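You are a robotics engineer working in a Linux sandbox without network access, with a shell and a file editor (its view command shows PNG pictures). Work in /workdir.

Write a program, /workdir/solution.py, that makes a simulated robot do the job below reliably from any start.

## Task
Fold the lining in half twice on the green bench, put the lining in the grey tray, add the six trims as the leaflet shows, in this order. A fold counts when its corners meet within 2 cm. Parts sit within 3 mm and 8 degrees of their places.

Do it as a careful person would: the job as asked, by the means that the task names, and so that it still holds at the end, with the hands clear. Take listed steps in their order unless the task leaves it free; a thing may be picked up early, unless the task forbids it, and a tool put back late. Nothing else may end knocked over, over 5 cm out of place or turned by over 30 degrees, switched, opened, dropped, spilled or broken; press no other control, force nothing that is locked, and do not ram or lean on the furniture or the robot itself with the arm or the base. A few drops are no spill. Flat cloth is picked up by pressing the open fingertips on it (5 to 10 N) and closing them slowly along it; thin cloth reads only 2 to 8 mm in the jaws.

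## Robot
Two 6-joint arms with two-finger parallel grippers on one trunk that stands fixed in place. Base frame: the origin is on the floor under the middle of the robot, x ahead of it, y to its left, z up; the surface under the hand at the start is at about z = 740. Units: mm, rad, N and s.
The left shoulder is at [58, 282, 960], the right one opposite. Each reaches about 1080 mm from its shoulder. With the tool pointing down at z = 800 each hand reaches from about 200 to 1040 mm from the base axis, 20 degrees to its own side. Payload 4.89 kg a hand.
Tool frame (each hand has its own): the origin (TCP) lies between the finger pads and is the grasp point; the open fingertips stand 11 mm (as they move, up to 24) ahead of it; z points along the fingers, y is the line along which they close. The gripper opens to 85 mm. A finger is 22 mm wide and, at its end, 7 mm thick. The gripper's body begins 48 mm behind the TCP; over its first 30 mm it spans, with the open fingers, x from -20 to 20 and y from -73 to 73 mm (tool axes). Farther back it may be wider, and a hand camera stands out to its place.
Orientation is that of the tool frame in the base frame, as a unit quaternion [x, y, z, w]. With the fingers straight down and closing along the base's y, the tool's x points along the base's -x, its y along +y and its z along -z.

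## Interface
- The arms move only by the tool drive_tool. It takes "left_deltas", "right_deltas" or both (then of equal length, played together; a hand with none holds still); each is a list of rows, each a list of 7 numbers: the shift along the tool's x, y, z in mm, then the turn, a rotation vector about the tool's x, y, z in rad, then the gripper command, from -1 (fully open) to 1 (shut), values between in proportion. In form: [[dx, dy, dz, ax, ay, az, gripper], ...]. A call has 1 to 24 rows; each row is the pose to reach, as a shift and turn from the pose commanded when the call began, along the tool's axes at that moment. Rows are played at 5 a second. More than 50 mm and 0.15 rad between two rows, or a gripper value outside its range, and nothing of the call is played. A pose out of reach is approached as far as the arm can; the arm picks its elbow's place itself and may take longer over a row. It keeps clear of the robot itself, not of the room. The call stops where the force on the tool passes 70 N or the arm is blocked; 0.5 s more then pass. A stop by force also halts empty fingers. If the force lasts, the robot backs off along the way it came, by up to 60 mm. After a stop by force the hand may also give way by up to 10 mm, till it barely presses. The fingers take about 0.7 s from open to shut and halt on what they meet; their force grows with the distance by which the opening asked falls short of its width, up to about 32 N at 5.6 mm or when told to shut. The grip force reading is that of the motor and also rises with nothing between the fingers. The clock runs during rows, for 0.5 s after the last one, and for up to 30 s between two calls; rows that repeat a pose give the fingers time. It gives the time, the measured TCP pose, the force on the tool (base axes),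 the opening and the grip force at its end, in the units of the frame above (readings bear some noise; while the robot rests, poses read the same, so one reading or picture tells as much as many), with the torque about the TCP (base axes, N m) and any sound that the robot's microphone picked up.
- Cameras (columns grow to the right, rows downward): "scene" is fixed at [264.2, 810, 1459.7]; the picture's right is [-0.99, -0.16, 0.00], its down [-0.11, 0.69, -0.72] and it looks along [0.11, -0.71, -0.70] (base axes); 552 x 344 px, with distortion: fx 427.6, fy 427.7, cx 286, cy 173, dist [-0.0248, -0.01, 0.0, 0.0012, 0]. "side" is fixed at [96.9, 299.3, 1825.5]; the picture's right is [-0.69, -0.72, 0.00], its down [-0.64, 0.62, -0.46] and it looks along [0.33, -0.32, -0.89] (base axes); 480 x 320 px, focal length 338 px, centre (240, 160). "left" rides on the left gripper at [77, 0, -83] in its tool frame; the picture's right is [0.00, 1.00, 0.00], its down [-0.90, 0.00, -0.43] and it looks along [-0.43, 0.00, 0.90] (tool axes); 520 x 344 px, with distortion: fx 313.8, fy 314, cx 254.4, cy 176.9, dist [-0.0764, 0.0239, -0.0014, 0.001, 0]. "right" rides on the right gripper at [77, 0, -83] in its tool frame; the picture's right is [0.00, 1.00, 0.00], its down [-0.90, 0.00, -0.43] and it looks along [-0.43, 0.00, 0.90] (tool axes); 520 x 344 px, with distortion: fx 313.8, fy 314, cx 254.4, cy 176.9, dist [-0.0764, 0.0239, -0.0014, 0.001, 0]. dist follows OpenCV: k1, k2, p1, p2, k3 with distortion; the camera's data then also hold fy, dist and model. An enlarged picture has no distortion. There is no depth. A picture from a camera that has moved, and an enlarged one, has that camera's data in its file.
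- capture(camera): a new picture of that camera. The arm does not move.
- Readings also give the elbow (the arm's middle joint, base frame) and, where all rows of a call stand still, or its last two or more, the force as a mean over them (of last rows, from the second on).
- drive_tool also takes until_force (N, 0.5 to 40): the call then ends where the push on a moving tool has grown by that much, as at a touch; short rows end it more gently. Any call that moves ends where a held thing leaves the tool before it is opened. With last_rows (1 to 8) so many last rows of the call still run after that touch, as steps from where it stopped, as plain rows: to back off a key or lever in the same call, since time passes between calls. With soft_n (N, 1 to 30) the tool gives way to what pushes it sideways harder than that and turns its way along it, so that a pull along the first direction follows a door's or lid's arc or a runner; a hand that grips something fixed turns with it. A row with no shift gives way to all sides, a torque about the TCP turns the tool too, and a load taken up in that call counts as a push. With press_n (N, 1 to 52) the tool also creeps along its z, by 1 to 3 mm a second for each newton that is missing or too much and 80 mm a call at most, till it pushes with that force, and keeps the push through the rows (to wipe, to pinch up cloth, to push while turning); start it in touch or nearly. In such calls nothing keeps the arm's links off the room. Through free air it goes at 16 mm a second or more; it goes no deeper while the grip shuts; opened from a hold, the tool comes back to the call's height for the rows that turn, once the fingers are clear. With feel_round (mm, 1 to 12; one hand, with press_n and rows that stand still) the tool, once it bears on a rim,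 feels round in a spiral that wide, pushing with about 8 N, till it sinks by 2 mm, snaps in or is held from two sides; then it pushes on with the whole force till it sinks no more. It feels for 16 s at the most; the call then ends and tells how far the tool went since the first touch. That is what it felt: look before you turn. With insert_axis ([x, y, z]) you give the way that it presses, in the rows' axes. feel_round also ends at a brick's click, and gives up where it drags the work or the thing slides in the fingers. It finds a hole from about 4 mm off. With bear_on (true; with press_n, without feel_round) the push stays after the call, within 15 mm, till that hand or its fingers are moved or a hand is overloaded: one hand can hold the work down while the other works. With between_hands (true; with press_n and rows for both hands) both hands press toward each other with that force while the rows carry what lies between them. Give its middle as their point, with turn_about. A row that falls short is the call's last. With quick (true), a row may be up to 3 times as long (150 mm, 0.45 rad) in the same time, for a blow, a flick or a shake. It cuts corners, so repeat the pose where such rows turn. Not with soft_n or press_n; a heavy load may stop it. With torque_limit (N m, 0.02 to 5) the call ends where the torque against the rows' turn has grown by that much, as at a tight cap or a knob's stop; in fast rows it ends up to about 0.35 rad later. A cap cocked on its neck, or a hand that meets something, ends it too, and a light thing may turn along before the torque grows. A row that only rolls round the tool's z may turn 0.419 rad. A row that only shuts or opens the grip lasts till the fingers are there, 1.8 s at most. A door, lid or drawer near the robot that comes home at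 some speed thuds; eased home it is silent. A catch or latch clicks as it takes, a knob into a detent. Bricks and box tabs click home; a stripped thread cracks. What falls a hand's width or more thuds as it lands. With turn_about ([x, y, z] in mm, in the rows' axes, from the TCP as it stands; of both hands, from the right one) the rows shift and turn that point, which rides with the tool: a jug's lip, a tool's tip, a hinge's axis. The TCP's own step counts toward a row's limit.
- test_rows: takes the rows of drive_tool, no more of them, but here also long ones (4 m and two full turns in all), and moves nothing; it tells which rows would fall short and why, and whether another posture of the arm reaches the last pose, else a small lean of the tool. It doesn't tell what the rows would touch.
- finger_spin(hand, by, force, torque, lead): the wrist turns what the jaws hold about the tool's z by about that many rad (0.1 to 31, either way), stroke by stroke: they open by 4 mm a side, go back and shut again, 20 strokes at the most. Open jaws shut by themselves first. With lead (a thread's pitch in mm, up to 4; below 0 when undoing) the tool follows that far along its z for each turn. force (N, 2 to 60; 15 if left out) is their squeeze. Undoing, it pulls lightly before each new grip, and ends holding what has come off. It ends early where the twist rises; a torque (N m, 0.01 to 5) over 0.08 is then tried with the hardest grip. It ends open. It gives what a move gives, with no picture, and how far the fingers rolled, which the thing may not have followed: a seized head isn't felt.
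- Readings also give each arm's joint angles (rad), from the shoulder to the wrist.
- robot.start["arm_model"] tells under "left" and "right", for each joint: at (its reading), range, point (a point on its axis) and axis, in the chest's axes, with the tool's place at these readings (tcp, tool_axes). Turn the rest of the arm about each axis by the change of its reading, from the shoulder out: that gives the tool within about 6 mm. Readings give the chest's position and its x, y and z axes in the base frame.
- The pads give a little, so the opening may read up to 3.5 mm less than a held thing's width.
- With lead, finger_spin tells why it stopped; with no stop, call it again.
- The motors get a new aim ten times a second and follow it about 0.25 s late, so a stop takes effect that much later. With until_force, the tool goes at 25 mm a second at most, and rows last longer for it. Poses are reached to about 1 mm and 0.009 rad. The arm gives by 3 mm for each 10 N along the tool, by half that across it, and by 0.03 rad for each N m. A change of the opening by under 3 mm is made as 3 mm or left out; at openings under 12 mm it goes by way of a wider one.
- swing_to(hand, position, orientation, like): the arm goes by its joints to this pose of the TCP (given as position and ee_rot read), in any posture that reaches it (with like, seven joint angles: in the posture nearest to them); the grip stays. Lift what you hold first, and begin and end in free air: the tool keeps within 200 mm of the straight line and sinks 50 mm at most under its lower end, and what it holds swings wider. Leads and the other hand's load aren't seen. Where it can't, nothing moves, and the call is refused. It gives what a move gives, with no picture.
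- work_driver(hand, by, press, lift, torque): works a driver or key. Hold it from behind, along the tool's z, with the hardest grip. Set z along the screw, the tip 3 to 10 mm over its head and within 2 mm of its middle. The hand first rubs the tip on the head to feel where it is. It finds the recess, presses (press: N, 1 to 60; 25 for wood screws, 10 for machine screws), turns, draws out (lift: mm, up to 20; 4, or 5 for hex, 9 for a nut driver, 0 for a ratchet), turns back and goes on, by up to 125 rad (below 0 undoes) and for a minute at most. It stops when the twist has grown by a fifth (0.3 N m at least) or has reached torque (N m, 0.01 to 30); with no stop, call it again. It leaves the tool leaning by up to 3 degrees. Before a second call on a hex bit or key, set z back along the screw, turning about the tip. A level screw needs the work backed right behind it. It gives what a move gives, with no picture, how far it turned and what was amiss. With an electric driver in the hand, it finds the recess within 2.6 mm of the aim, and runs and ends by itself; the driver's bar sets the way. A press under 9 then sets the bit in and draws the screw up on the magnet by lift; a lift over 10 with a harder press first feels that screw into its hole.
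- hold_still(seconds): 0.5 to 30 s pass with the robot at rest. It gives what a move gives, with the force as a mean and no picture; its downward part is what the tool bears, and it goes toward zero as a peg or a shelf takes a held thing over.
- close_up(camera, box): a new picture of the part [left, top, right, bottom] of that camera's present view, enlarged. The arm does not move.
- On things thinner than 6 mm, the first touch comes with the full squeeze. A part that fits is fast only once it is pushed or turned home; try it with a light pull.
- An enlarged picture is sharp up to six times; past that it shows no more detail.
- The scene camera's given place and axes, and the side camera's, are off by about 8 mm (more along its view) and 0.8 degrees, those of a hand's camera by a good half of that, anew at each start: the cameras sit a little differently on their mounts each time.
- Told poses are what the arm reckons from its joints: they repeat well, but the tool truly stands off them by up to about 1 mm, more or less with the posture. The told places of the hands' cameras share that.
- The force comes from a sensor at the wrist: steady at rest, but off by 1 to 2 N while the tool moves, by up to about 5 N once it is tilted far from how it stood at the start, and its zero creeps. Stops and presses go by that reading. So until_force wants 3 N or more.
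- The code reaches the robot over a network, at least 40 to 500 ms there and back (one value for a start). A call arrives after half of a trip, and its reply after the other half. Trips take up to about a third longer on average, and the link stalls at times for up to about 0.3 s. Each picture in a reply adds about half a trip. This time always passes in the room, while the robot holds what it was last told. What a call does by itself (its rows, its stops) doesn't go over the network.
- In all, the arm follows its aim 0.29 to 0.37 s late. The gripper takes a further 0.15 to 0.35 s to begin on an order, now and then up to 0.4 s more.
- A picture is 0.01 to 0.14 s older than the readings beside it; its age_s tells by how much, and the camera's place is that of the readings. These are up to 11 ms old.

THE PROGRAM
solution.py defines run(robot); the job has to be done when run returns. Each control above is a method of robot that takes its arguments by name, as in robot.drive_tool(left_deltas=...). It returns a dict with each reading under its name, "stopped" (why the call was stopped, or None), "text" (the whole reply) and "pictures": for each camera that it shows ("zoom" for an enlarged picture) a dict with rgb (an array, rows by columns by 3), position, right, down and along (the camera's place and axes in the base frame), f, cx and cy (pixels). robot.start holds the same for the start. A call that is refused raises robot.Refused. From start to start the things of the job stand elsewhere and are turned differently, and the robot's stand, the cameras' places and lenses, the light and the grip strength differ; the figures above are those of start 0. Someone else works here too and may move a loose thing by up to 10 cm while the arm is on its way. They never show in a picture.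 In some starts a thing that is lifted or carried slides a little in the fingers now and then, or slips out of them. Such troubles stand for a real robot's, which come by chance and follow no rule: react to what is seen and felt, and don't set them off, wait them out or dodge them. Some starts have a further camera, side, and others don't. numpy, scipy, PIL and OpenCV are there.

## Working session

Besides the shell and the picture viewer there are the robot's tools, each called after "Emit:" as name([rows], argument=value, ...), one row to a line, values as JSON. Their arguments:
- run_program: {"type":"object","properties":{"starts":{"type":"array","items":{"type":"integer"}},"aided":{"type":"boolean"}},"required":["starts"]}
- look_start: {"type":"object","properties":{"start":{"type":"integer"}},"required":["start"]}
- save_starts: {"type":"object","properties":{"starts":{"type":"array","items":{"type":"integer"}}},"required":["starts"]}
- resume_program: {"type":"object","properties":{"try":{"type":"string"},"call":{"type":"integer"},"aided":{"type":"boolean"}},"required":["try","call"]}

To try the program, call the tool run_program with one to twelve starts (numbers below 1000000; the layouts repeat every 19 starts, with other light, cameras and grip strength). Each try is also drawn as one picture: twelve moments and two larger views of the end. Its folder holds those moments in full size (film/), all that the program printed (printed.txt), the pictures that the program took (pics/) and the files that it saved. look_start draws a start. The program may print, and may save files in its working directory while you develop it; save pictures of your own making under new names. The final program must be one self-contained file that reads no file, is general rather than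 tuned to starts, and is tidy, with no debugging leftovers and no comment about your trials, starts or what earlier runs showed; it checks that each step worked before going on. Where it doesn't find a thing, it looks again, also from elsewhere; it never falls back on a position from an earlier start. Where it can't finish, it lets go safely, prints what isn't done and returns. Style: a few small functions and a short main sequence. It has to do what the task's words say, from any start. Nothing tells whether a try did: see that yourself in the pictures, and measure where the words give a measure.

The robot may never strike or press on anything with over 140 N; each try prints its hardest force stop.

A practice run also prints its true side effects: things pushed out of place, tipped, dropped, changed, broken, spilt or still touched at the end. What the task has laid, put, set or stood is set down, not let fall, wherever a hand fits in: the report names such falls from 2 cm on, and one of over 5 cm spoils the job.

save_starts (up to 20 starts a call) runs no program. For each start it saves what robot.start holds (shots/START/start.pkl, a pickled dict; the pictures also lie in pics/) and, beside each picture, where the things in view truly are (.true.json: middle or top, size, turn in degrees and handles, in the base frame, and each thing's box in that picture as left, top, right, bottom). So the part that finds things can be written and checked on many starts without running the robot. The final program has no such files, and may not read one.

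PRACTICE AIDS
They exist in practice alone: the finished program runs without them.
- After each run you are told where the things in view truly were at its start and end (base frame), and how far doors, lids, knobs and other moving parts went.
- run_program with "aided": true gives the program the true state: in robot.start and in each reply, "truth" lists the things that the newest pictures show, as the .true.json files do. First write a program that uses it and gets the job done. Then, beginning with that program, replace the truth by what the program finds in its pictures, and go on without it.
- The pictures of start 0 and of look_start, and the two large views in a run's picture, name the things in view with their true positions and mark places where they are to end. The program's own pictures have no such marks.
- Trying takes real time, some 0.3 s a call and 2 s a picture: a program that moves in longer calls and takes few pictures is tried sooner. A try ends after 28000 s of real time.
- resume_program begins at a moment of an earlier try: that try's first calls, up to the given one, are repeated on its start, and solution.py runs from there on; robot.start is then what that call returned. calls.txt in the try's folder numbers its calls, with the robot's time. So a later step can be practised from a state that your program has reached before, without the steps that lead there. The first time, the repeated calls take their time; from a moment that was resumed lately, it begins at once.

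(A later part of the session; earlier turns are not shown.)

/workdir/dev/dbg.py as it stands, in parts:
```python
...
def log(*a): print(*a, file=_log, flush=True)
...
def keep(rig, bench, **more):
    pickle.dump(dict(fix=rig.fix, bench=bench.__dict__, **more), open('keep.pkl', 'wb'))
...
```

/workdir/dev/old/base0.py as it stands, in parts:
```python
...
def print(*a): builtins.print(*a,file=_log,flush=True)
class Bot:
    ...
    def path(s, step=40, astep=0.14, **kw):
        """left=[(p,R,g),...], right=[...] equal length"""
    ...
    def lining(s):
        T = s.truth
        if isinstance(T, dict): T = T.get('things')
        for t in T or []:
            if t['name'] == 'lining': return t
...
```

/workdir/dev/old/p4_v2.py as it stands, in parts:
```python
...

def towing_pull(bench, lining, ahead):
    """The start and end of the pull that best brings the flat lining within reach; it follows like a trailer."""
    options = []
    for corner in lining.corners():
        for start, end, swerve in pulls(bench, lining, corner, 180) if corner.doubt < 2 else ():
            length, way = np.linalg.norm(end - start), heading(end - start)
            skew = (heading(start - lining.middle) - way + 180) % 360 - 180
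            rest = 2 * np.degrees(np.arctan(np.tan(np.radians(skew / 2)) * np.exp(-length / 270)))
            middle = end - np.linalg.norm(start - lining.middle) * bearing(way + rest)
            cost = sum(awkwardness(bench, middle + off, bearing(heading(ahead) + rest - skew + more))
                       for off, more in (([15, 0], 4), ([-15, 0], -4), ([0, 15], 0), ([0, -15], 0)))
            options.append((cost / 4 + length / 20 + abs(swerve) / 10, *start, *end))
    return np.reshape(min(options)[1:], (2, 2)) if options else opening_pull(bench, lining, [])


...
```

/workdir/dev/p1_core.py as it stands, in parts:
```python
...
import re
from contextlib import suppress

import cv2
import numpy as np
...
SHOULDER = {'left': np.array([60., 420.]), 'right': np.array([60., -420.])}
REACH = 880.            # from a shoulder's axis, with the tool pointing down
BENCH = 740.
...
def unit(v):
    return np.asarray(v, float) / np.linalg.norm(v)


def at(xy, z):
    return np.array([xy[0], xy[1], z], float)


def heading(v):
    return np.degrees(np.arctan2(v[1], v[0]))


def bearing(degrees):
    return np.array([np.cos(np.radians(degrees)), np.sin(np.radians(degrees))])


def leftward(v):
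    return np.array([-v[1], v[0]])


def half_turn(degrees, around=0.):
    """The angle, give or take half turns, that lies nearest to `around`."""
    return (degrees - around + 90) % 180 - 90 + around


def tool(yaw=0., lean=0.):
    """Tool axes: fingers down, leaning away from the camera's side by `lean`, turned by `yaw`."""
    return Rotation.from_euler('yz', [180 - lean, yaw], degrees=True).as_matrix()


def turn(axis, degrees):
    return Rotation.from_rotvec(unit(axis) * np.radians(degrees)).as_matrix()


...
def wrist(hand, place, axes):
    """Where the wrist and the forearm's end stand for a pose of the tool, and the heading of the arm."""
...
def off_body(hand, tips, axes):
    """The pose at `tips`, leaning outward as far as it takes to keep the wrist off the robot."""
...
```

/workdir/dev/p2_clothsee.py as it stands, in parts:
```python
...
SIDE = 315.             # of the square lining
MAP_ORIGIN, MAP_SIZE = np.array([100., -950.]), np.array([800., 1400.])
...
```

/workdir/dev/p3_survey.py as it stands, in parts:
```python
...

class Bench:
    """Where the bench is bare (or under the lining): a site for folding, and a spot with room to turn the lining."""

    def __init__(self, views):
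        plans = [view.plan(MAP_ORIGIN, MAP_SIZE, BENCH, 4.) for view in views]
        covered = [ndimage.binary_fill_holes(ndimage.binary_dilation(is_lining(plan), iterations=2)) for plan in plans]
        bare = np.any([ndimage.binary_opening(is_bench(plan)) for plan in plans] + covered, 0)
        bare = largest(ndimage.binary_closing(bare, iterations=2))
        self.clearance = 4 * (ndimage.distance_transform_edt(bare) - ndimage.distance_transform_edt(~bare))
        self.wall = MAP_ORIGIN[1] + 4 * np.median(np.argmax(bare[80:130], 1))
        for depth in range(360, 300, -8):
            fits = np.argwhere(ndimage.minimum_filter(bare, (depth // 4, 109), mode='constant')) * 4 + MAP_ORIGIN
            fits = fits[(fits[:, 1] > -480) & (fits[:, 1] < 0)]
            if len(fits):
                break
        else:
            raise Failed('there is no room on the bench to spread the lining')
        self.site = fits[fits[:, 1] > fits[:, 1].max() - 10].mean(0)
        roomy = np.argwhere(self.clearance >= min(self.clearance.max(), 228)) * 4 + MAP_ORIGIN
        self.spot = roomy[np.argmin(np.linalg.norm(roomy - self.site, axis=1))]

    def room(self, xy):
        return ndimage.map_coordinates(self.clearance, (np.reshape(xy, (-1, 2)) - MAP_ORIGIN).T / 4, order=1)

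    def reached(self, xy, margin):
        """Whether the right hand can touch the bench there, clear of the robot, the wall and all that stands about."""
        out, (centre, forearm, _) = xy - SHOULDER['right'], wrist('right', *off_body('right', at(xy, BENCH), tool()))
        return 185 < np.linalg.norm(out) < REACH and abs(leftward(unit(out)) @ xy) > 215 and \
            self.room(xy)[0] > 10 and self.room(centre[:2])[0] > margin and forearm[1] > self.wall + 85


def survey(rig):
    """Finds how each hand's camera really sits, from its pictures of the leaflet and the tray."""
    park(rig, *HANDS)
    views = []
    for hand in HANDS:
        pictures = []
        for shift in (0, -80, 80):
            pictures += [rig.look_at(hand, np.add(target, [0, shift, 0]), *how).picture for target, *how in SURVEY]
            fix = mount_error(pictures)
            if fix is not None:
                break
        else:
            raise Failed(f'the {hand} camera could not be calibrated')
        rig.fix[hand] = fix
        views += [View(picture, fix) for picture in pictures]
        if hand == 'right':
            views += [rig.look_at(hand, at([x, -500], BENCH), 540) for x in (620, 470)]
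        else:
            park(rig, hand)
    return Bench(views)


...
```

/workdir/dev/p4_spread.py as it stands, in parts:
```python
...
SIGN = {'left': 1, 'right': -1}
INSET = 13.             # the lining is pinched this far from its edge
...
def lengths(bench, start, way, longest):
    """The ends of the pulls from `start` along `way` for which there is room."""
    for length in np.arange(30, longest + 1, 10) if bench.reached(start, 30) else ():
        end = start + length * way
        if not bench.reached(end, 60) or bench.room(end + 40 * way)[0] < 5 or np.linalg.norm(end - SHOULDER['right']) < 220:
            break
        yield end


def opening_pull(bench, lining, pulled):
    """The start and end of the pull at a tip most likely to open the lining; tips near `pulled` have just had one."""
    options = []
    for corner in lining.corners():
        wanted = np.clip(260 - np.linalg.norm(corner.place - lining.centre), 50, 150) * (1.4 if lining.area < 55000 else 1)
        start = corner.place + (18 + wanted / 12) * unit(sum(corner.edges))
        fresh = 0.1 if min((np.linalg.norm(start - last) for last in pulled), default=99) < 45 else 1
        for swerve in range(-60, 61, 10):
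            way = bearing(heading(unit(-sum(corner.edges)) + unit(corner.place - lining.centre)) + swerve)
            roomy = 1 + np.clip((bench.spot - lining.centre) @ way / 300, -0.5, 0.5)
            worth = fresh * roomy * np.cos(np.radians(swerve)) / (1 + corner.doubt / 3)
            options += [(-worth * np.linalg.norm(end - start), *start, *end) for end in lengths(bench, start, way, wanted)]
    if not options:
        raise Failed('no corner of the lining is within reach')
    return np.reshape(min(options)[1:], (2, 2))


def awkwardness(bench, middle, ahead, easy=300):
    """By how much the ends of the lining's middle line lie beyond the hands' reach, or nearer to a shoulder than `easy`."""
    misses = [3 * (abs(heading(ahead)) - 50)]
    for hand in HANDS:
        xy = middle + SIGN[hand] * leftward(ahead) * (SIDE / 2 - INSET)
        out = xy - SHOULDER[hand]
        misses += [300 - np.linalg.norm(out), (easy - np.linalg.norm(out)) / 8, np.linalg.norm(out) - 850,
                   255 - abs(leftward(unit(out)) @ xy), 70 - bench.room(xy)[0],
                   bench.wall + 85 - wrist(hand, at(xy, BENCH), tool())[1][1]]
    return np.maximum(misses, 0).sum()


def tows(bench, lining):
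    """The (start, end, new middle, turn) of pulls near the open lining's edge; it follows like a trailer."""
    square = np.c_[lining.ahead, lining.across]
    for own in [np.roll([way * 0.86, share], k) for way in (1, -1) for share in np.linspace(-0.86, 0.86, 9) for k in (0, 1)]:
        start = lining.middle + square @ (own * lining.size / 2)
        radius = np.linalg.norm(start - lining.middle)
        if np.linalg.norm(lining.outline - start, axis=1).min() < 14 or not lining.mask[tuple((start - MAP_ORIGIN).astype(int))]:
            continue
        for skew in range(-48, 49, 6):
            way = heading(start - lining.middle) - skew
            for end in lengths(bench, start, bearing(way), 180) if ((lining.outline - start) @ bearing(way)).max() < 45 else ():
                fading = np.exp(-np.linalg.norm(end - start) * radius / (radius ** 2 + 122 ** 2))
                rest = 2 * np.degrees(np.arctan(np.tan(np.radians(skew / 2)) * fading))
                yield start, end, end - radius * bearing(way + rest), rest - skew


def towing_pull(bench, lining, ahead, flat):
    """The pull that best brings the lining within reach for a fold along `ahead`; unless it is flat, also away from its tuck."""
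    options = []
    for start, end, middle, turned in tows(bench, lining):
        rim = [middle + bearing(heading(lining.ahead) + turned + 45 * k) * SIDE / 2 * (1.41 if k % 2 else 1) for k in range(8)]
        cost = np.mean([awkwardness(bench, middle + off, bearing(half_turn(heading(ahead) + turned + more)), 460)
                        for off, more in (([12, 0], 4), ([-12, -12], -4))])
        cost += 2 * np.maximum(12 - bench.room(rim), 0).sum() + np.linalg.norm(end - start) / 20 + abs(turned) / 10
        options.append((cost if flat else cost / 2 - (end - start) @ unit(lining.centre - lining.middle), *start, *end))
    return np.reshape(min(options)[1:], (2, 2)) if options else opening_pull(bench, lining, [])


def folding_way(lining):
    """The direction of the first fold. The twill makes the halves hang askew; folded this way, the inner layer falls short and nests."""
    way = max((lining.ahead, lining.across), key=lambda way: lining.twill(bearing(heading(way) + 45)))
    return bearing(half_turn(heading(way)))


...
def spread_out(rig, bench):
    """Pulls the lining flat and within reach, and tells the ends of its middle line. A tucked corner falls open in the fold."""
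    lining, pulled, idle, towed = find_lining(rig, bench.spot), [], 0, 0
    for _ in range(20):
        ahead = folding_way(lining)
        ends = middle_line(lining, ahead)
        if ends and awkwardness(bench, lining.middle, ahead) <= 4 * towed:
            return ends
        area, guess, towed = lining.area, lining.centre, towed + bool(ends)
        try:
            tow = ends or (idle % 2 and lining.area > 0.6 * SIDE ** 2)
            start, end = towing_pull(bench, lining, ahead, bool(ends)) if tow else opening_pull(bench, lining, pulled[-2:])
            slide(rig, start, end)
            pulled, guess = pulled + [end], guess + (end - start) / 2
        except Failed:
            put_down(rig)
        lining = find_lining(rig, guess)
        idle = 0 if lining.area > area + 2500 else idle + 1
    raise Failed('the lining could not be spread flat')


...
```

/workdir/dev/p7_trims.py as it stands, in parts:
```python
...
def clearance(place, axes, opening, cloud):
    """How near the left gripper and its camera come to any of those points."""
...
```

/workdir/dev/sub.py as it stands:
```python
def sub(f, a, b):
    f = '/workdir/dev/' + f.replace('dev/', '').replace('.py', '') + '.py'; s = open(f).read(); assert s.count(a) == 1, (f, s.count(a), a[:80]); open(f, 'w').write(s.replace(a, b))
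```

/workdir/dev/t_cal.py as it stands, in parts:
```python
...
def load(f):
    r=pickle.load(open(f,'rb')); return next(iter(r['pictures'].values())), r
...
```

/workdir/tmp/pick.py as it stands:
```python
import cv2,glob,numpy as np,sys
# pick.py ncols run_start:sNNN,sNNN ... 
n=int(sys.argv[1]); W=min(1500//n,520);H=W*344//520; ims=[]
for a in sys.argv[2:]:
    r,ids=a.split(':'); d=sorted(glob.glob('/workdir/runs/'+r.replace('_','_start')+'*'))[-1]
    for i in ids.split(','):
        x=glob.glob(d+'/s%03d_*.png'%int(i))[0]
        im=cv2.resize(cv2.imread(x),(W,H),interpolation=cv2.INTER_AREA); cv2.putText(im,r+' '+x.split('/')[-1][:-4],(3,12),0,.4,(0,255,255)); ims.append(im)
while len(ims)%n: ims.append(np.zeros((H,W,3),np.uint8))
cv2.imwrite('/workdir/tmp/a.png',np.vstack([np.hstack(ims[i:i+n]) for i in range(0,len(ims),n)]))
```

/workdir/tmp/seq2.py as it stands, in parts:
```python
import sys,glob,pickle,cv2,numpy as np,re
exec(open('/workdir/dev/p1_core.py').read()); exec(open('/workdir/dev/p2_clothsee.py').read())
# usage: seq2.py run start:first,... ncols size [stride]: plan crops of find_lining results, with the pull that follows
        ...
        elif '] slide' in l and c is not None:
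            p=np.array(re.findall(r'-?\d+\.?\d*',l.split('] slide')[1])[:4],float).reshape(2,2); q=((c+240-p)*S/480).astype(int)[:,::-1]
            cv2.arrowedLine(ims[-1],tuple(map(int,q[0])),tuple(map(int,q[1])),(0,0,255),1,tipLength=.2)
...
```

```bash
cd /workdir; tail -12 runs/076_start520/log.txt | cut -c1-420; python3 tmp/pick.py 3 076_520:30,31,32,33 ; ls runs/076_start520/*.png | tail -3; ls tmp/*.py | tr '\n' ' '
```

```text
 [ 469.  -601.9]] 
[145-149 s33 t258 r292] slide  [ 432.1 -568.2] [ 469.  -601.9]  ->  l[ 449.1  379.6 1080.3] F[-0.2  0.2  0.1] g85.2/0.0 r[ 468.8 -601.8  839.3] F[ 0.4 -0.3 -1.9] g0.0/32.7
[149-168 s39 t277 r313] find_lining  [ 452.7 -393. ]  -> L area 1.01 c[ 444.5 -403.8] size[320.2 315.9] fill 0.962 rot -39 ['C[ 657.7 -378.7] d0.8', 'C[ 423.1 -184.1] d0.8', 'C[ 228.6 -424. ] d0.9', 'C[ 466.4 -623.4] d0.9'] TRUE [[466, -625, 741], [225, -423, 741], [421, -180, 741], [660, -378, 741]] open 0.99 
RESULT flat [[466, -625, 741], [225, -423, 741], [421, -180, 741], [660, -378, 741]] sides [314, 314, 312, 310] open 0.99 top 744.0 {}
  NOTE pressed l[ 535.2 -294.2  765.3] F[-0.2 -0.2  4.3] g1.9/40.4 r[ 355.4 -514.2  765.8] F[ 0.9 -1.7  1.1] g0.0/1.4
  NOTE pressed l[ 535.4 -294.5  765.3] F[-1.4  1.   8.5] g1.9/40.8 r[ 355.4 -513.4  766. ] F[-1.1  1.3 -0.4] g1.9/41.0
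[168-177 s39 t320 r405] pinch  {'left': '([ 534.7 -294. ] )', 'right': '([ 355.1 -514.1] )'} 42.0  ->  l[ 535.4 -294.5  765.3] F[-1.4  1.   8.5] g1.9/40.8 r[ 355.4 -513.4  766. ] F[-1.1  1.3 -0.4] g1.9/41.0
  NOTE hang [[-3, -446, -121], [-47, -424, -144], [-4, -115, -141], [-6, -132, -143]]
[168-184 s40 t338 r450] first_fold   {'left': '[ 543. -284.]', 'right': '[ 346.9 -524.2]'}  -> [ 370.2 -137.1] 
[184-189 s41 t347 r457] find_lining  [ 430.2 -277.1]  -> L area 0.54 c[ 438.9 -279. ] size[173. 334.] fill 0.903 rot 0 ['C[ 356.6 -121.8] d1.0', 'C[ 355.1 -432.8] d1.2', 'C[ 505.  -110.6] d1.6', 'C[ 525.3 -423.3] d3.0'] TRUE [[492, -443, 741], [527, -424, 741], [508, -108, 741], [514, -130, 742]] open 0.53 
RESULT strip False[173. 334.] [[492, -443, 741], [527, -424, 741], [508, -108, 741], [514, -130, 742]] sides [313, 39, 316, 22] open 0.53 top 757.0 {}
ORDER [1, 0, 3, 2] heading -39
runs/076_start520/s039_r.png
runs/076_start520/s040_l.png
runs/076_start520/s041_r.png
tmp/all.py tmp/bias.py tmp/cl.py tmp/collect.py tmp/cr.py tmp/ed.py tmp/f1.py tmp/f2.py tmp/ff.py tmp/hg.py tmp/load.py tmp/meas.py tmp/mont.py tmp/ms.py tmp/multi.py tmp/pick.py tmp/pk.py tmp/rc.py tmp/rows.py tmp/seq.py tmp/seq2.py tmp/sheet.py tmp/sk.py tmp/sl.py tmp/t.py tmp/t1.py tmp/t2.py tmp/t3.py tmp/t4.py tmp/t5.py tmp/tl.py 
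```

View /workdir/tmp/a.png

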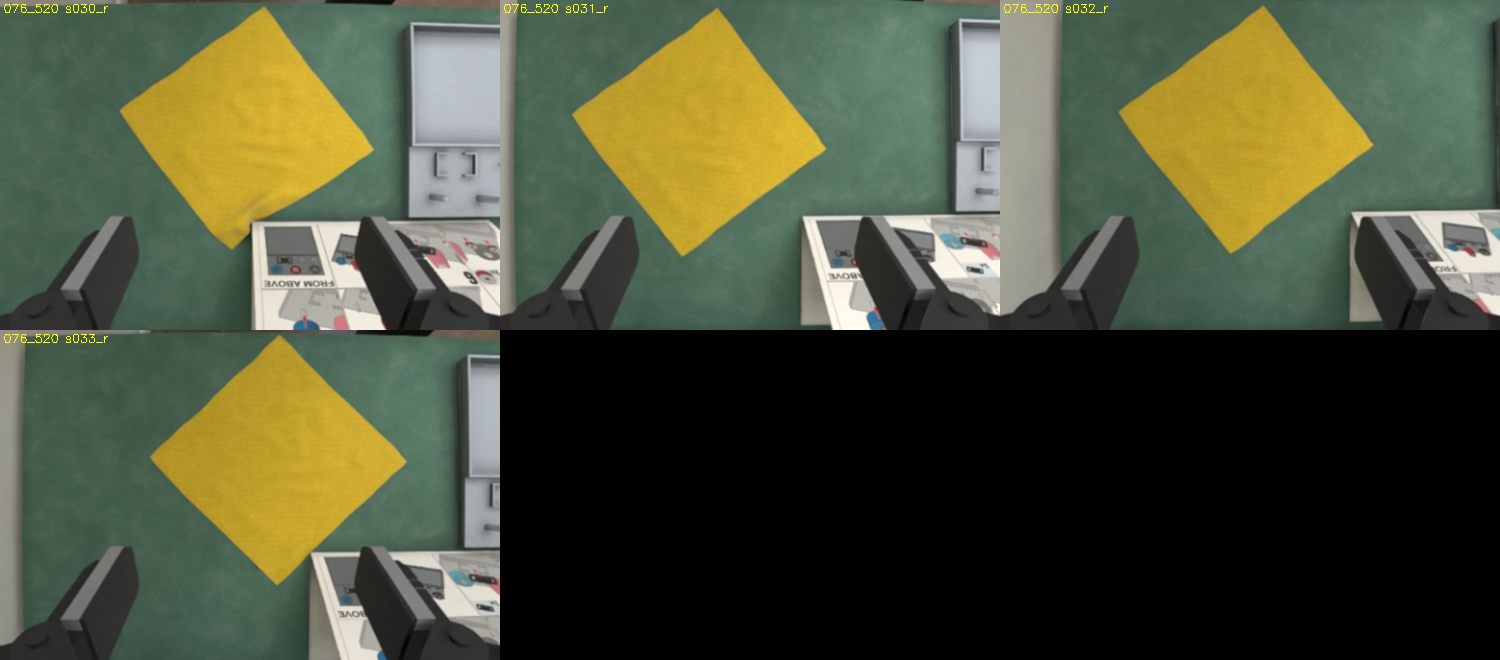

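```bash
cd /workdir; sed -n '168,180p' runs/076_start520/calls.txt | cut -c1-250; grep -h "NOTE pressed" runs/07[6]_*/log.txt runs/06[45]_*/log.txt | grep -v "g85" | awk '{print}' | sed 's/F\[[^]]*\]//g' | cut -c14-120 | sort -t' ' -k1 | awk '/g0\.|\/[0-9]\.[0-9]/' | head -20; grep -h "NOTE pressed" runs/07[6]_*/log.txt runs/06[45]_*/log.txt | grep -v "g85" | wc -l; grep -c "!call" runs/076_start520/log.txt; grep "!call" runs/076_start520/log.txt | cut -c1-250
```

```text
168 277.1 s capture
169 283.1 s drive_tool
170 284.6 s drive_tool
171 304.6 s drive_tool
172 305.8 s drive_tool
173 306.8 s drive_tool
174 308.4 s drive_tool
175 309.9 s drive_tool
176 318.7 s drive_tool
177 319.9 s drive_tool
178 325.5 s drive_tool
179 327.1 s drive_tool
180 329.3 s hold_still
d l[ 397.1 -136.6  765.2]  g12.3/20.4 r[ 449.7 -420.  1080.7]  g84.8/0.1
d l[ 410.4 -146.7  765.4]  g2.5/6.5 r[ 582.5 -369.4  765.3]  g2.5/7.4
d l[ 418.2 -179.   765.9]  g1.9/17.0 r[ 539.8 -435.   765.3]  g1.9/9.0
d l[ 435.5 -274.6  764.9]  g2.5/10.1 r[ 659.2 -451.4  765.1]  g2.5/7.7
d l[ 529.4 -247.1  765.7]  g2.0/12.1 r[ 373.4 -481.3  765.9]  g0.0/2.3
d l[ 535.2 -294.2  765.3]  g1.9/40.4 r[ 355.4 -514.2  765.8]  g0.0/1.4
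d l[ 541.5 -285.7  765.7]  g2.0/16.1 r[ 581.8 -567.2  765.5]  g2.4/9.0
d l[ 573. -221.  766.]  g2.0/42.5 r[ 393.6 -436.6  765.8]  g0.0/34.9
d l[376.9  57.5 770. ]  g30.4/15.5 r[ 450.5 -419.8 1082.9]  g84.7/0.1
d l[382.4 -99.4 766. ]  g4.4/5.6 r[ 449.6 -420.5 1080. ]  g84.8/0.1
40
0
```

```bash
cd /workdir; cat > tmp/tw.py <<'E'
import re,glob,numpy as np,sys
np.set_printoptions(precision=0,suppress=True,linewidth=200)
exec(open('dev/p1_core.py').read())
R=[]
for d in sorted(glob.glob('runs/%s_start*'%sys.argv[1])):
    t=open(d+'/log.txt').read().replace('\n [',' [')
    prev=None;pull=None;out=[]
    for l in t.split('\n'):
        if 'first_fold' in l: break
        m=re.search(r'find_lining.*area ([\d.]+).*TRUE (\[\[.*\]\])',l)
        if m:
            c=np.array(eval(m[2]),float)[:,:2]; a=float(m[1])
            v=(c[1]-c[0])+(c[2]-c[3]); h=heading(v); mid=c.mean(0)
            if prev is not None and pull is not None and prev[2]>.97:
                s,e=pull; r=np.linalg.norm(s-prev[0]); way=heading(e-s); skew=(heading(s-prev[0])-way+180)%360-180
                f=np.exp(-np.linalg.norm(e-s)*r/(r*r+122**2)); rest=2*np.degrees(np.arctan(np.tan(np.radians(skew/2))*f))
                pm=e-r*bearing(way+rest); err=mid-pm; dh=(h-prev[1]+180)%360-180
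                R.append((np.linalg.norm(e-s),skew,rest-skew,dh,err@unit(e-s),err@leftward(unit(e-s)),a))
            if a>.9: out.append('(%d,%d,%d)'%(*mid,half_turn(h)))
            prev=(mid,h,a);pull=None
        if '] slide' in l: pull=np.array(re.findall(r'-?\d+\.?\d*',l.split('] slide')[1])[:4],float).reshape(2,2)
    print(d[5:],' '.join(out))
R=np.array(R); print(len(R),'turn err',np.std(R[:,3]-R[:,2]),'gain',R[:,3]@R[:,2]/(R[:,2]@R[:,2]),'along',R[:,4].mean(),R[:,4].std(),'aside',R[:,5].std())
if len(sys.argv)>2: print(R[np.argsort(R[:,0])])
E
python3 tmp/tw.py 076 1
```

```text
076_start506 (425,-493,-69) (438,-511,-74) (469,-453,-74) (438,-431,-73) (462,-499,-84) (435,-379,-86)
076_start507 (565,-383,-46) (535,-380,-50) (480,-403,-40) (452,-361,-34)
076_start508 (511,-370,-82) (545,-362,85) (502,-380,82) (567,-390,68) (554,-390,64) (556,-376,60) (547,-407,55) (548,-362,50)
076_start509 (490,-377,-58) (477,-427,-58) (474,-273,-55) (488,-346,-41) (484,-327,-40)
076_start510 (502,-475,-81) (615,-446,73) (505,-444,56) (515,-327,43)
076_start511 (528,-352,-59) (496,-400,-63) (529,-371,-49) (517,-427,-56) (582,-401,-48) (518,-386,-47) (509,-359,-52) (587,-444,-46) (473,-385,-41) (464,-369,-37)
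076_start512 (505,-418,89) (460,-443,-88) (600,-436,69) (508,-442,50) (523,-328,47)
076_start513 (399,-339,-85) (425,-370,-86) (529,-369,70) (513,-318,66) (511,-392,54) (557,-408,46)
076_start516 (528,-484,-84) (519,-367,87) (531,-442,79) (519,-405,71) (530,-414,73) (527,-390,68) (547,-431,66) (547,-361,50)
076_start519 (475,-518,-56) (443,-407,-46) (437,-391,-42) (443,-402,-39) (435,-390,-36)
076_start520 (454,-524,-73) (459,-424,-63) (439,-332,-51) (425,-500,-51) (433,-328,-54) (448,-499,-53) (433,-374,-46) (443,-401,-39)
076_start522 (481,-339,-54) (444,-381,-65) (417,-264,-55) (458,-343,-49) (473,-338,-45)
33 turn err 3.0899076508673273 gain 0.7952802947026546 along -10.739590700773977 11.896496119630159 aside 9.00862812363181
[[ 30. -41.   4.   4.  -6.   2.   1.]
 [ 30. -49.   5.   4.  -5.   5.   1.]
 [ 30.   5.  -1.   1. -16.  -4.   1.]
 [ 30. -12.   1.   0. -10.   3.   1.]
 [ 30. -42.   4.   4.  -5.   4.   1.]
 [ 30.  49.  -5.  -3.  -6.  -6.   1.]
 [ 30. -48.   5.   3.  -8.   6.   1.]
 [ 30. -48.   5.   4.  -5.   6.   1.]
 [ 50. -48.   7.   6.  -7.   4.   1.]
 [ 50.  41.  -7.  -5.  -7.  -6.   1.]
 [ 60.  48.  -9.  -8.  -8.   0.   1.]
 [ 60.  31.  -6.  -5.  -8.  -3.   1.]
 [ 70.  41.  -9.  -8.  -8.  -4.   1.]
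 [ 70.  30.  -7.  -5. -11.  -1.   1.]
 [ 70. -42.   9.   7.  -6.   4.   1.]
 [100.  47. -14. -16.  -9.  -2.   1.]
 [100.  48. -14. -12.  -3.  -4.   1.]
 [110.  48. -15.  -9.  -3. -20.   1.]
 [110. -48.  15.  14. -12.   4.   1.]
 [110.  48. -15.  -4. -65. -33.   1.]
 [120. -29.  11.   6. -22.  12.   1.]
 [120. -41.  15.   9. -41.  14.   1.]
 [120. -48.  16.  12.   4.  12.   1.]
 [130.  13.  -5.  -3. -13.  -1.   1.]
 [130.  48. -17. -18. -11.  -3.   1.]
 [130. -27.  11.   6.  -6.  11.   1.]
 [140.  42. -17. -17. -10.  -5.   1.]
 [140. -12.   5.   5. -10.  -0.   1.]
 [140.  36. -14. -13.  -6.  -3.   1.]
 [140. -24.  10.   7.  -6.   9.   1.]
 [180.   1.  -1.  -0. -12.   0.   1.]
 [180.  -0.   0.  -2.  -8.  11.   1.]
 [180.  -5.   3.   1.  -8.   7.   1.]]
```

```bash
cd /workdir; cp dev/p4_spread.py dev/old/p4_v3.py; cp dev/p3_survey.py dev/old/p3_v3.py; cp dev/p5_fold.py dev/old/p5_v3.py; cat dev/sub.py; cat > tmp/ed.py <<'E'
from sub import sub
sub('p1_core', '''    return np.array([np.cos(np.radians(degrees)), np.sin(np.radians(degrees))])''',
 '''    return np.stack([np.cos(np.radians(degrees)), np.sin(np.radians(degrees))], -1)''')
sub('p3_survey', '''        return ndimage.map_coordinates(self.clearance, (np.reshape(xy, (-1, 2)) - MAP_ORIGIN).T / 4, order=1)
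''', '''        cells = (np.reshape(xy, (-1, 2)) - MAP_ORIGIN).T / 4
        return ndimage.map_coordinates(self.clearance, cells, order=1).reshape(np.shape(xy)[:-1])
''')
sub('p3_survey', '''self.room(xy)[0] > 10 and self.room(centre[:2])[0] > margin''', '''self.room(xy) > 10 and self.room(centre[:2]) > margin''')
sub('p4_spread', '''bench.room(end + 40 * way)[0] < 5''', '''bench.room(end + 40 * way) < 5''')
s = open('dev/p4_spread.py').read()
a, b = s.index('def awkwardness'), s.index('def tows')
s = s[:a] + '''def awkwardness(bench, middle, course, spare=0):
    """By how much the ends of the middle line lie outside the hands' easy reach, for a fold along `course`."""
    misses = [3 * (np.abs(course) - 50)]
    for hand, nearest in (('left', 300), ('right', 385)):
        xy = middle + SIGN[hand] * bearing(course + 90) * (SIDE / 2 - INSET)
        out = np.linalg.norm(xy - SHOULDER[hand], axis=-1)
        past_body = np.abs(xy @ leftward(SHOULDER[hand])) / out
        misses += [nearest - out, out - 850, 255 - past_body, 70 - bench.room(xy), bench.wall + 170 - xy[..., 1]]
    return np.maximum(np.add(misses, spare), 0).sum(0)


''' + s[b:]
a, b = s.index('def towing_pull'), s.index('def folding_way')
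s = s[:a] + '''def towing_pull(bench, lining, ahead, flat):
    """The pull that best brings the lining within reach for a fold along `ahead`; unless it is flat, also away from its tuck."""
    options = list(tows(bench, lining))
    if not options:
        return opening_pull(bench, lining, [])
    start, end, middle, turned = map(np.array, zip(*options))
    course = half_turn(heading(ahead) + turned, V['around'])
    rim = (lining.outline[::30] - lining.middle) @ [1, 1j] * np.exp(1j * np.radians(turned))[:, None]
    cramped = np.maximum(15 - bench.room(middle[:, None] + np.stack([rim.real, rim.imag], -1)), 0).max(1)
    cost = V['awk'] * awkwardness(bench, middle, np.clip(course, -50, 50), V['spare']) + V['turn'] * np.abs(course - V['best']) + V['cramp'] * cramped + np.linalg.norm(end - start, axis=1) / V['len']
    best = np.argmin(cost if flat else cost / 2 - (end - start) @ unit(lining.centre - lining.middle))
    return start[best], end[best]


''' + s[b:]
s = s.replace("awkwardness(bench, lining.middle, ahead) <= 4 * towed", "awkwardness(bench, lining.middle, heading(ahead)) <= 3 * towed")
open('dev/p4_spread.py','w').write(s)
E
PYTHONPATH=dev python3 tmp/ed.py; grep -n "room(" dev/p*.py | cut -c1-140
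cat > tmp/ts.py <<'E'
import sys,glob,pickle,functools,itertools,time,numpy as np
for f in ('p1_core','p2_clothsee','p3_survey','p4_spread'): exec(open(f'/workdir/dev/{f}.py').read())
np.set_printoptions(precision=0,suppress=True,linewidth=200)
B={}
for s in (520,516,506,513,522):
    b=Bench.__new__(Bench); b.__dict__.update(pickle.load(open(f'/workdir/runs/076_start{s}/keep.pkl','rb'))['bench']); B[s]=b
try: RM=pickle.load(open('/workdir/tmp/rm.pkl','rb'))
except Exception:
    RM={}
    for s,b in B.items():
        RM[s]={m:np.array([[b.reached(np.array([x,y],float),m) for y in range(-900,100,10)] for x in range(150,950,10)]) for m in (30,60)}
    pickle.dump(RM,open('/workdir/tmp/rm.pkl','wb'))
def ok(s,xy,m):
    i=np.round((xy-[150,-900])/10).astype(int); return RM[s][m][np.clip(i[...,0],0,79),np.clip(i[...,1],0,99)]
LL=np.arange(30,181,10)
def lengths(bench,start,way,longest):
    s=bench.key
    if not ok(s,start,30): return []
    e=start+LL[:,None]*way; g=ok(s,e,60)&(bench.room(e+40*way)>=5)&(np.linalg.norm(e-SHOULDER['right'],axis=1)>=220)
    return e[np.cumprod(g)>0][::2]
class Sq:
    def __init__(s,m,h):
        s.middle=s.centre=m; s.ahead=bearing((h+45)%90-45); s.across=leftward(s.ahead); s.size=np.array([317.,317]); t=np.linspace(-1,1,315)[:,None]
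        s.outline=m+158*np.vstack([t*s.ahead+s.across,s.ahead-t*s.across,-t*s.ahead-s.across,-s.ahead+t*s.across])
        class M:
            def __getitem__(q,k): return True
        s.mask=M()
def trial(s,m,h,rng,show=False):
    b=B[s]; b.key=s; worst=0; path=[]
    for n in range(15):
        path.append('(%d,%d,%d)'%(*m,half_turn(h)))
        if awkwardness(b,m,half_turn(h))<=3*n: break
        st,e=towing_pull(b,Sq(m,h),bearing(half_turn(h)),True)
        way=heading(e-st); r=np.linalg.norm(st-m); skew=(heading(st-m)-way+180)%360-180; L=np.linalg.norm(e-st)-8
        f=np.exp(-L*r/(r*r+122**2)); rest=2*np.degrees(np.arctan(np.tan(np.radians(skew/2))*f))
        m=st+L*bearing(way)-r*bearing(way+rest)+rng.normal(0,5,2); h+=(rest-skew)*.9+rng.normal(0,2)
        o=Sq(m,h).outline[::10]; o=o[o[:,0]>260]; worst=min(worst,b.room(o).min())
    if show: print(s,' '.join(path),round(worst))
    return n,worst,awkwardness(b,m,half_turn(h)),half_turn(h)
def test(show=False,N=6):
    rng=np.random.default_rng(1); out=[]
    for s in B:
        R=np.array([trial(s,B[s].spot+rng.normal(0,[25,35]),h,np.random.default_rng(k),show) for k,h in enumerate(np.linspace(60,125,N))])
        out.append(f'{s}: n {R[:,0].mean():.1f}/{R[:,0].max():.0f} hit {R[:,1].min():.0f} awk {R[:,2].max():.0f}')
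    print(V,'\n   ',' | '.join(out),flush=True)
base=dict(around=30,awk=1,spare=20,turn=2,best=30,cramp=3,len=20)
for v in eval(sys.argv[1]):
    V=dict(base,**v); test(len(sys.argv)>2)
E
time python3 tmp/ts.py "[{}]" 1
```

```text
def sub(f, a, b):
    f = '/workdir/dev/' + f.replace('dev/', '').replace('.py', '') + '.py'; s = open(f).read(); assert s.count(a) == 1, (f, s.count(a), a[:80]); open(f, 'w').write(s.replace(a, b))
dev/p3_survey.py:38:    def room(self, xy):
dev/p3_survey.py:46:            self.room(xy) > 10 and self.room(centre[:2]) > margin and forearm[1] > self.wall + 85
dev/p4_spread.py:25:        if not bench.reached(end, 60) or bench.room(end + 40 * way) < 5 or np.linalg.norm(end - SHOULDER['right']) < 220
dev/p4_spread.py:54:        misses += [nearest - out, out - 850, 255 - past_body, 70 - bench.room(xy), bench.wall + 170 - xy[..., 1]]
dev/p4_spread.py:82:    cramped = np.maximum(15 - bench.room(middle[:, None] + np.stack([rim.real, rim.imag], -1)), 0).max(1)
520 (448,-453,60) (484,-452,56) (468,-451,54) (505,-451,47) (453,-433,40) (456,-441,34) (466,-451,30) (458,-426,30) (477,-447,29) 0
520 (448,-527,73) (440,-427,58) (452,-428,57) (468,-435,57) (451,-428,55) (478,-433,49) (477,-449,45) (457,-443,42) (471,-442,41) (452,-466,38) (463,-437,33) (488,-456,30) 0
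520 (462,-466,86) (446,-473,82) (451,-461,81) (432,-460,79) (480,-449,71) (463,-455,69) (479,-453,65) (463,-455,63) (495,-454,59) (457,-443,57) (464,-453,51) (499,-459,48) (456,-437,41) (470,-439,36) 0
520 (426,-461,-81) (421,-313,-82) (405,-280,-87) (402,-297,88) (449,-433,70) (450,-452,65) (479,-449,59) (466,-446,56) (491,-444,52) (458,-431,51) (489,-444,47) (453,-432,44) (486,-447,40) -4
520 (449,-471,-68) (453,-452,-64) (463,-439,-63) (425,-402,-74) (437,-412,-74) (417,-310,-79) (422,-300,-78) (411,-289,-82) (416,-303,-85) (420,-291,-87) (407,-273,85) (405,-294,83) (443,-421,66) (449,-457,59) (494,-457,52) -5
520 (440,-462,-55) (456,-439,-60) (471,-442,-62) (421,-397,-71) (449,-428,-77) (406,-287,-84) (406,-301,-89) (439,-439,71) (444,-455,67) (479,-447,59) (461,-448,56) (456,-432,53) (471,-443,49) (482,-456,47) (446,-436,43) 0
516 (521,-483,60) (534,-388,46) (549,-395,44) 0
516 (527,-457,73) (527,-434,71) (538,-429,69) (537,-442,66) (538,-426,64) (551,-429,61) (555,-413,57) (550,-430,54) (551,-408,53) 0
516 (540,-488,86) (508,-375,81) (512,-426,72) (544,-422,68) (543,-433,64) (541,-421,62) (540,-434,58) (542,-422,56) (545,-405,54) (537,-417,55) (546,-430,49) -4
516 (520,-487,-81) (535,-338,-77) (514,-283,-81) (511,-302,-85) (530,-279,-85) (519,-268,89) (513,-287,89) (513,-269,87) (519,-288,85) (508,-267,88) (509,-289,89) (502,-270,-89) (511,-289,89) (495,-263,86) (502,-274,89) 0
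516 (540,-487,-68) (534,-387,-61) (550,-410,-63) (523,-386,-71) (536,-396,-71) (517,-366,-79) (516,-275,-79) (506,-264,-83) (511,-275,-86) (524,-303,-89) (511,-282,84) (531,-419,64) (553,-420,63) (539,-421,59) (554,-418,58) 0
516 (572,-442,-55) (541,-429,-60) (552,-408,-63) (525,-388,-67) (543,-373,-72) (509,-324,-79) (510,-337,-84) (505,-278,-87) (514,-294,88) (513,-269,84) (508,-294,85) (502,-272,85) (503,-299,84) (534,-433,66) (546,-428,65) 0
506 (424,-500,60) (477,-358,48) (509,-374,44) (546,-396,40) 0
506 (487,-448,73) (489,-376,63) (536,-402,63) (551,-401,61) (536,-400,59) (517,-400,55) (551,-405,49) 0
506 (497,-426,86) (547,-416,77) (519,-411,76) (551,-404,72) (533,-402,68) (533,-422,66) (531,-403,62) (549,-410,60) (534,-408,58) (546,-408,59) (522,-415,53) (557,-420,50) -1
506 (544,-472,-81) (468,-369,85) (487,-431,74) (542,-417,63) (575,-416,59) (494,-411,45) (536,-424,36) 0
506 (482,-362,-68) (491,-373,-67) (505,-398,-69) (461,-343,-82) (511,-425,85) (529,-418,79) (525,-432,78) (519,-421,74) (546,-414,68) (538,-424,65) (533,-405,58) (548,-407,52) 0
506 (508,-410,-55) (531,-432,-61) (472,-366,-72) (481,-352,-72) (562,-439,88) (495,-426,87) (524,-419,81) (538,-419,77) (525,-423,72) (558,-414,63) (541,-419,60) (552,-419,57) (504,-418,48) 0
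513 (431,-443,60) (451,-314,42) (529,-410,41) (477,-370,30) 0
513 (448,-382,73) (562,-390,63) (539,-386,61) (556,-391,60) (479,-383,49) (521,-404,40) 0
513 (413,-409,86) (552,-387,68) (560,-383,69) (558,-397,66) (539,-393,63) (555,-399,61) (453,-373,46) (515,-408,38) 0
513 (442,-419,-81) (513,-401,-89) (527,-398,86) (523,-414,82) (576,-402,77) (559,-409,72) (554,-391,68) (579,-395,66) (571,-393,62) (451,-364,51) (512,-391,43) 0
513 (441,-382,-68) (483,-426,-75) (418,-312,87) (449,-402,69) (553,-409,59) (455,-380,42) (530,-422,36) 0
513 (444,-403,-55) (463,-365,-62) (527,-410,-75) (534,-425,-76) (557,-415,-82) (532,-412,-83) (542,-405,-87) (525,-415,88) (576,-402,79) (563,-402,72) (546,-410,69) (540,-392,66) (556,-399,62) (535,-405,60) (546,-403,58) -8
522 (454,-298,60) (544,-342,55) (467,-330,43) (518,-349,34) 0
522 (448,-358,73) (545,-344,58) (460,-329,47) (518,-356,38) 0
522 (458,-347,86) (552,-338,76) (559,-329,76) (578,-335,77) (575,-349,74) (591,-366,76) (587,-348,72) (572,-355,70) (557,-355,68) (571,-354,70) (548,-365,64) (569,-366,63) (570,-346,62) (473,-334,45) 0
522 (461,-367,-81) (533,-350,-89) (590,-347,86) (565,-354,81) (601,-351,78) (584,-359,73) (567,-359,69) (566,-341,68) (558,-339,64) (576,-347,67) (559,-349,66) (574,-361,67) (576,-344,66) (546,-340,61) (557,-347,61) 0
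522 (462,-330,-68) (529,-386,-74) (590,-358,-84) (573,-366,89) (591,-359,89) (585,-342,83) (582,-357,82) (572,-345,79) (590,-345,77) (582,-358,74) (562,-357,67) (578,-368,64) (578,-347,65) (567,-353,61) 0
522 (408,-340,-55) (530,-395,-64) (442,-283,-80) (405,-132,-87) (413,-109,89) (407,-122,89) (403,-142,85) (437,-271,65) (565,-338,61) (471,-325,43) 0
{'around': 30, 'awk': 1, 'spare': 20, 'turn': 2, 'best': 30, 'cramp': 3, 'len': 20} 
    520: n 12.0/14 hit -5 awk 49 | 516: n 10.3/14 hit -4 awk 191 | 506: n 8.2/12 hit -1 awk 27 | 513: n 7.5/14 hit -8 awk 38 | 522: n 9.2/14 hit 0 awk 39
real	0m31.833s
user	0m31.717s
sys	0m0.216s
```

```bash
cd /workdir; cat > tmp/ed.py <<'E'
from sub import sub
s = open('dev/p4_spread.py').read()
a, b = s.index('def lengths'), s.index('def opening_pull')
s = s[:a] + s[b:]
s = s.replace('''            options += [(-worth * np.linalg.norm(end - start), *start, *end) for end in lengths(bench, start, way, wanted)]
''', '''            ends = start + np.arange(30, wanted + 1, 10)[:, None] * way
            options += [(-worth * np.linalg.norm(end - start), *start, *end) for end in ends[bench.allows(start, ends)]]
''')
a, b = s.index('def tows'), s.index('def folding_way')
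s = s[:a] + '''def tows(lining):
    """Pulls near the open lining's edge, which it follows like a trailer: their start, end and new middle, from its middle; and its turn."""
    for own in [np.roll([way * 0.86, share], k) for way in (1, -1) for share in np.linspace(-0.86, 0.86, 5) for k in (0, 1)]:
        start, outline = np.c_[lining.ahead, lining.across] @ (own * lining.size / 2), lining.outline - lining.middle
        if cv2.pointPolygonTest(outline.astype(np.float32), start, True) < 14:
            continue
        radius = np.linalg.norm(start)
        for skew, length in product(range(-48, 49, 16), (30, 55, 85, 120, 170)):
            way = heading(start) - skew
            if ((outline - start) @ bearing(way)).max() < 45:
                fading = np.exp(-0.9 * (length - 8) * radius / (radius ** 2 + 122 ** 2))
                rest = 2 * np.degrees(np.arctan(np.tan(np.radians(skew / 2)) * fading))
                yield [start, start + length * bearing(way), start + (length - 8) * bearing(way) - radius * bearing(way + rest)], rest - skew


def towing_pull(bench, lining, ahead):
    """The start and end of the first of the fewest pulls that bring the lining within reach for a fold along `ahead`."""
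    moves, turns = map(np.array, zip(*tows(lining)))
    middle, angle, spent, first, best = lining.middle[None], np.zeros(1), np.zeros(1), None, (np.inf, None)
    for _ in range(6):
        ways = middle[:, None, None] + turned(moves, angle[:, None, None])
        old, new = np.nonzero(bench.allows(ways[:, :, 0], ways[:, :, 1]) & (spent[:, None] + V['step'] < best[0]))
        if not len(old):
            break
        middle, angle, first = ways[old, new, 2], angle[old] + turns[new], ways[0, new, :2] if first is None else first[old]
        rim = middle[:, None] + turned(lining.outline[::50] - lining.middle, angle[:, None])
        spent = spent[old] + V['step'] + V['cramp'] * np.maximum(15 - bench.room(rim).min(1), 0)
        cost = spent + awkwardness(bench, middle, half_turn(heading(ahead) + angle), V['spare'])
        best = min(best, (cost.min(), first[cost.argmin()].tolist()), key=lambda option: option[0])
        order = np.argsort(spent)
        kept = order[np.unique(np.round(np.c_[middle / 25, angle / 5])[order], axis=0, return_index=True)[1]]
        middle, angle, spent, first = middle[kept], angle[kept], spent[kept], first[kept]
    return opening_pull(bench, lining, []) if best[1] is None else np.array(best[1])


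''' + s[b:]
s = s.replace("towing_pull(bench, lining, ahead, bool(ends))", "towing_pull(bench, lining, ahead)")
open('dev/p4_spread.py','w').write(s)
sub('p1_core', '''def half_turn(''', '''def turned(xy, degrees):
    return xy[..., :1] * bearing(degrees) + xy[..., 1:] * bearing(degrees + 90)


def half_turn(''')
sub('p1_core', 'from contextlib import suppress\n', 'from contextlib import suppress\nfrom itertools import product\n')
s = open('dev/p3_survey.py').read()
a, b = s.index('    def room'), s.index('def survey')
s = s[:a] + '''    def room(self, xy):
        return self.clearance[cells(xy, 4)]

    def scope(self, xy):
        """The room under the right wrist when that hand touches the bench at `xy`; none if the robot, the wall or a thing is in the way."""
        out = xy - SHOULDER['right']
        if not 185 < np.linalg.norm(out) < REACH or abs(leftward(unit(out)) @ xy) < 215 or self.room(xy) < 10:
            return 0
        centre, forearm, _ = wrist('right', *off_body('right', at(xy, BENCH), tool()))
        return self.room(centre[:2]) * (forearm[1] > self.wall + 85)

    def allows(self, start, end):
        """Whether the right hand can pull the cloth from `start` to `end`."""
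        beyond = end + 40 * (end - start) / np.linalg.norm(end - start, axis=-1, keepdims=True)
        way = np.min([self.scopes[cells(start + (end - start) * share, 10)] for share in (0.3, 0.65, 1)], 0)
        return (self.scopes[cells(start, 10)] > 30) & (way > 60) & (self.room(beyond) > 5) & \\
            (np.linalg.norm(end - SHOULDER['right'], axis=-1) > 220)


''' + s[b:]
s = s.replace('''class Bench:''', '''def cells(xy, size):
    """The indices of those places in a map with cells of that size."""
    return tuple(np.moveaxis(np.clip((xy - MAP_ORIGIN) / size + 0.5, 0, MAP_SIZE / size - 1).astype(int), -1, 0))


class Bench:''')
s = s.replace('''        self.spot = roomy[np.argmin(np.linalg.norm(roomy - self.site, axis=1))]
''', '''        self.spot = roomy[np.argmin(np.linalg.norm(roomy - self.site, axis=1))]
        self.scopes = np.array([[self.scope(MAP_ORIGIN + [x, y]) for y in np.arange(0, MAP_SIZE[1], 10)] for x in np.arange(0, MAP_SIZE[0], 10)])
''')
open('dev/p3_survey.py','w').write(s)
s = open('tmp/ts.py').read()
a, b = s.index("try: RM="), s.index("class Sq")
s = s[:a] + '''try: RM=pickle.load(open('/workdir/tmp/rm2.pkl','rb'))
except Exception:
    t=time.time(); RM={s:np.array([[b.scope(MAP_ORIGIN + [x, y]) for y in np.arange(0, MAP_SIZE[1], 10)] for x in np.arange(0, MAP_SIZE[0], 10)]) for s,b in B.items()}; print('t',time.time()-t)
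    pickle.dump(RM,open('/workdir/tmp/rm2.pkl','wb'))
for s,b in B.items(): b.scopes=RM[s]
''' + s[b:]
s = s.replace(",bearing(half_turn(h)),True)", ",bearing(half_turn(h)))").replace("base=dict(around=30,awk=1,spare=20,turn=2,best=30,cramp=3,len=20)", "base=dict(spare=20,step=10,cramp=2)")
s = s.replace("np.vstack([t*s.ahead+s.across,s.ahead-t*s.across,-t*s.ahead-s.across,-s.ahead+t*s.across])","np.vstack([t*s.ahead+s.across,s.ahead-t*s.across,-t*s.ahead-s.across,-s.ahead+t*s.across])")
open('tmp/ts.py','w').write(s)
E
PYTHONPATH=dev python3 tmp/ed.py; time python3 tmp/ts.py "[{}]" 1
```

```text
t 3.4508981704711914
520 (448,-453,60) (484,-456,54) (466,-545,42) (553,-577,26) (510,-559,22) (421,-432,6) (428,-390,8) 0
520 (448,-527,73) (442,-465,63) (533,-489,54) (473,-475,45) (486,-442,40) (461,-509,32) (514,-540,21) (419,-446,3) 0
520 (462,-466,86) (473,-570,75) (446,-430,58) (479,-430,53) (456,-510,38) (476,-449,32) (492,-445,34) (443,-401,28) (453,-386,26) 0
520 (426,-461,-81) (458,-389,-66) (471,-549,-60) (451,-463,-48) (469,-440,-48) (521,-530,-40) (440,-593,-31) (534,-547,-21) (446,-455,-4) -16
520 (449,-471,-68) (467,-572,-54) (505,-574,-48) (456,-450,-33) (506,-522,-16) (465,-458,-15) 0
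520 (440,-462,-55) (480,-561,-45) (450,-474,-31) (524,-545,-19) (433,-457,-3) -8
516 (521,-483,60) (661,-539,47) (579,-513,34) (623,-524,29) (526,-408,15) 0
516 (527,-457,73) (571,-456,68) (544,-552,59) (552,-462,46) (639,-518,37) (527,-415,23) 0
516 (540,-488,86) (513,-542,-84) (538,-407,-64) (581,-546,-50) (593,-558,-50) (551,-436,-31) (601,-505,-18) (581,-468,-17) (515,-409,-2) 0
516 (520,-487,-81) (552,-414,-66) (573,-516,-56) (555,-459,-48) (607,-517,-41) (582,-467,-34) (609,-494,-29) (601,-504,-26) (521,-403,-9) -8
516 (540,-487,-68) (553,-388,-55) (574,-483,-41) (613,-537,-37) (571,-459,-20) (509,-396,-9) 0
516 (572,-442,-55) (612,-541,-45) (582,-454,-31) (612,-506,-20) (521,-418,-4) 0
506 (424,-500,60) (498,-515,57) (524,-388,39) 0
506 (487,-448,73) (590,-457,63) (496,-448,50) (578,-469,37) (466,-401,20) 0
506 (497,-426,86) (506,-498,77) (580,-472,66) (520,-469,57) (611,-504,46) (487,-458,28) (534,-491,17) (469,-360,5) 0
506 (544,-472,-81) (611,-501,-70) (521,-498,-57) (550,-484,-53) (547,-397,-40) (559,-432,-36) (510,-378,-29) 0
506 (482,-362,-68) (501,-463,-54) (531,-509,-54) (496,-381,-39) (598,-491,-22) (471,-411,-12) 0
506 (508,-410,-55) (493,-359,-45) (583,-475,-31) (555,-519,-30) (482,-414,-14) 0
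513 (431,-443,60) (451,-314,42) (528,-399,43) (553,-403,40) -6
513 (448,-382,73) (551,-391,63) (436,-371,59) (520,-379,46) (538,-389,45) 0
513 (413,-409,86) (426,-456,82) (574,-468,85) (489,-491,71) (479,-355,52) (464,-416,43) (486,-359,32) 0
513 (442,-419,-81) (453,-329,-70) (445,-419,-56) (522,-405,-44) (497,-424,-43) (474,-373,-35) (544,-443,-25) (491,-378,-11) 0
513 (441,-382,-68) (440,-295,-50) (519,-432,-37) (439,-475,-27) (508,-417,-10) 0
513 (444,-403,-55) (527,-392,-41) (449,-450,-31) (507,-423,-23) (476,-379,-15) 0
522 (454,-298,60) (454,-315,58) (542,-330,45) -4
522 (448,-358,73) (537,-344,59) (465,-317,53) (524,-344,46) 0
522 (458,-347,86) (423,-380,85) (561,-362,74) (457,-347,64) (444,-383,59) (467,-321,52) (557,-366,41) 0
522 (461,-367,-81) (455,-418,-75) (406,-457,-86) (515,-402,73) (521,-313,59) (461,-310,47) (545,-363,36) 0
522 (462,-330,-68) (451,-372,-60) (513,-375,-50) (459,-285,-43) (541,-361,-40) (464,-424,-33) (549,-385,-17) (480,-332,-4) 0
522 (408,-340,-55) (490,-329,-41) (533,-313,-37) (478,-345,-25) (450,-285,-21) (486,-319,-11) -4
{'spare': 20, 'step': 10, 'cramp': 2} 
    520: n 6.3/8 hit -16 awk 18 | 516: n 5.7/8 hit -8 awk 0 | 506: n 4.7/7 hit 0 awk 13 | 513: n 4.7/7 hit -6 awk 6 | 522: n 4.8/7 hit -4 awk 3
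real	4m4.107s
user	3m45.301s
sys	0m21.487s
```

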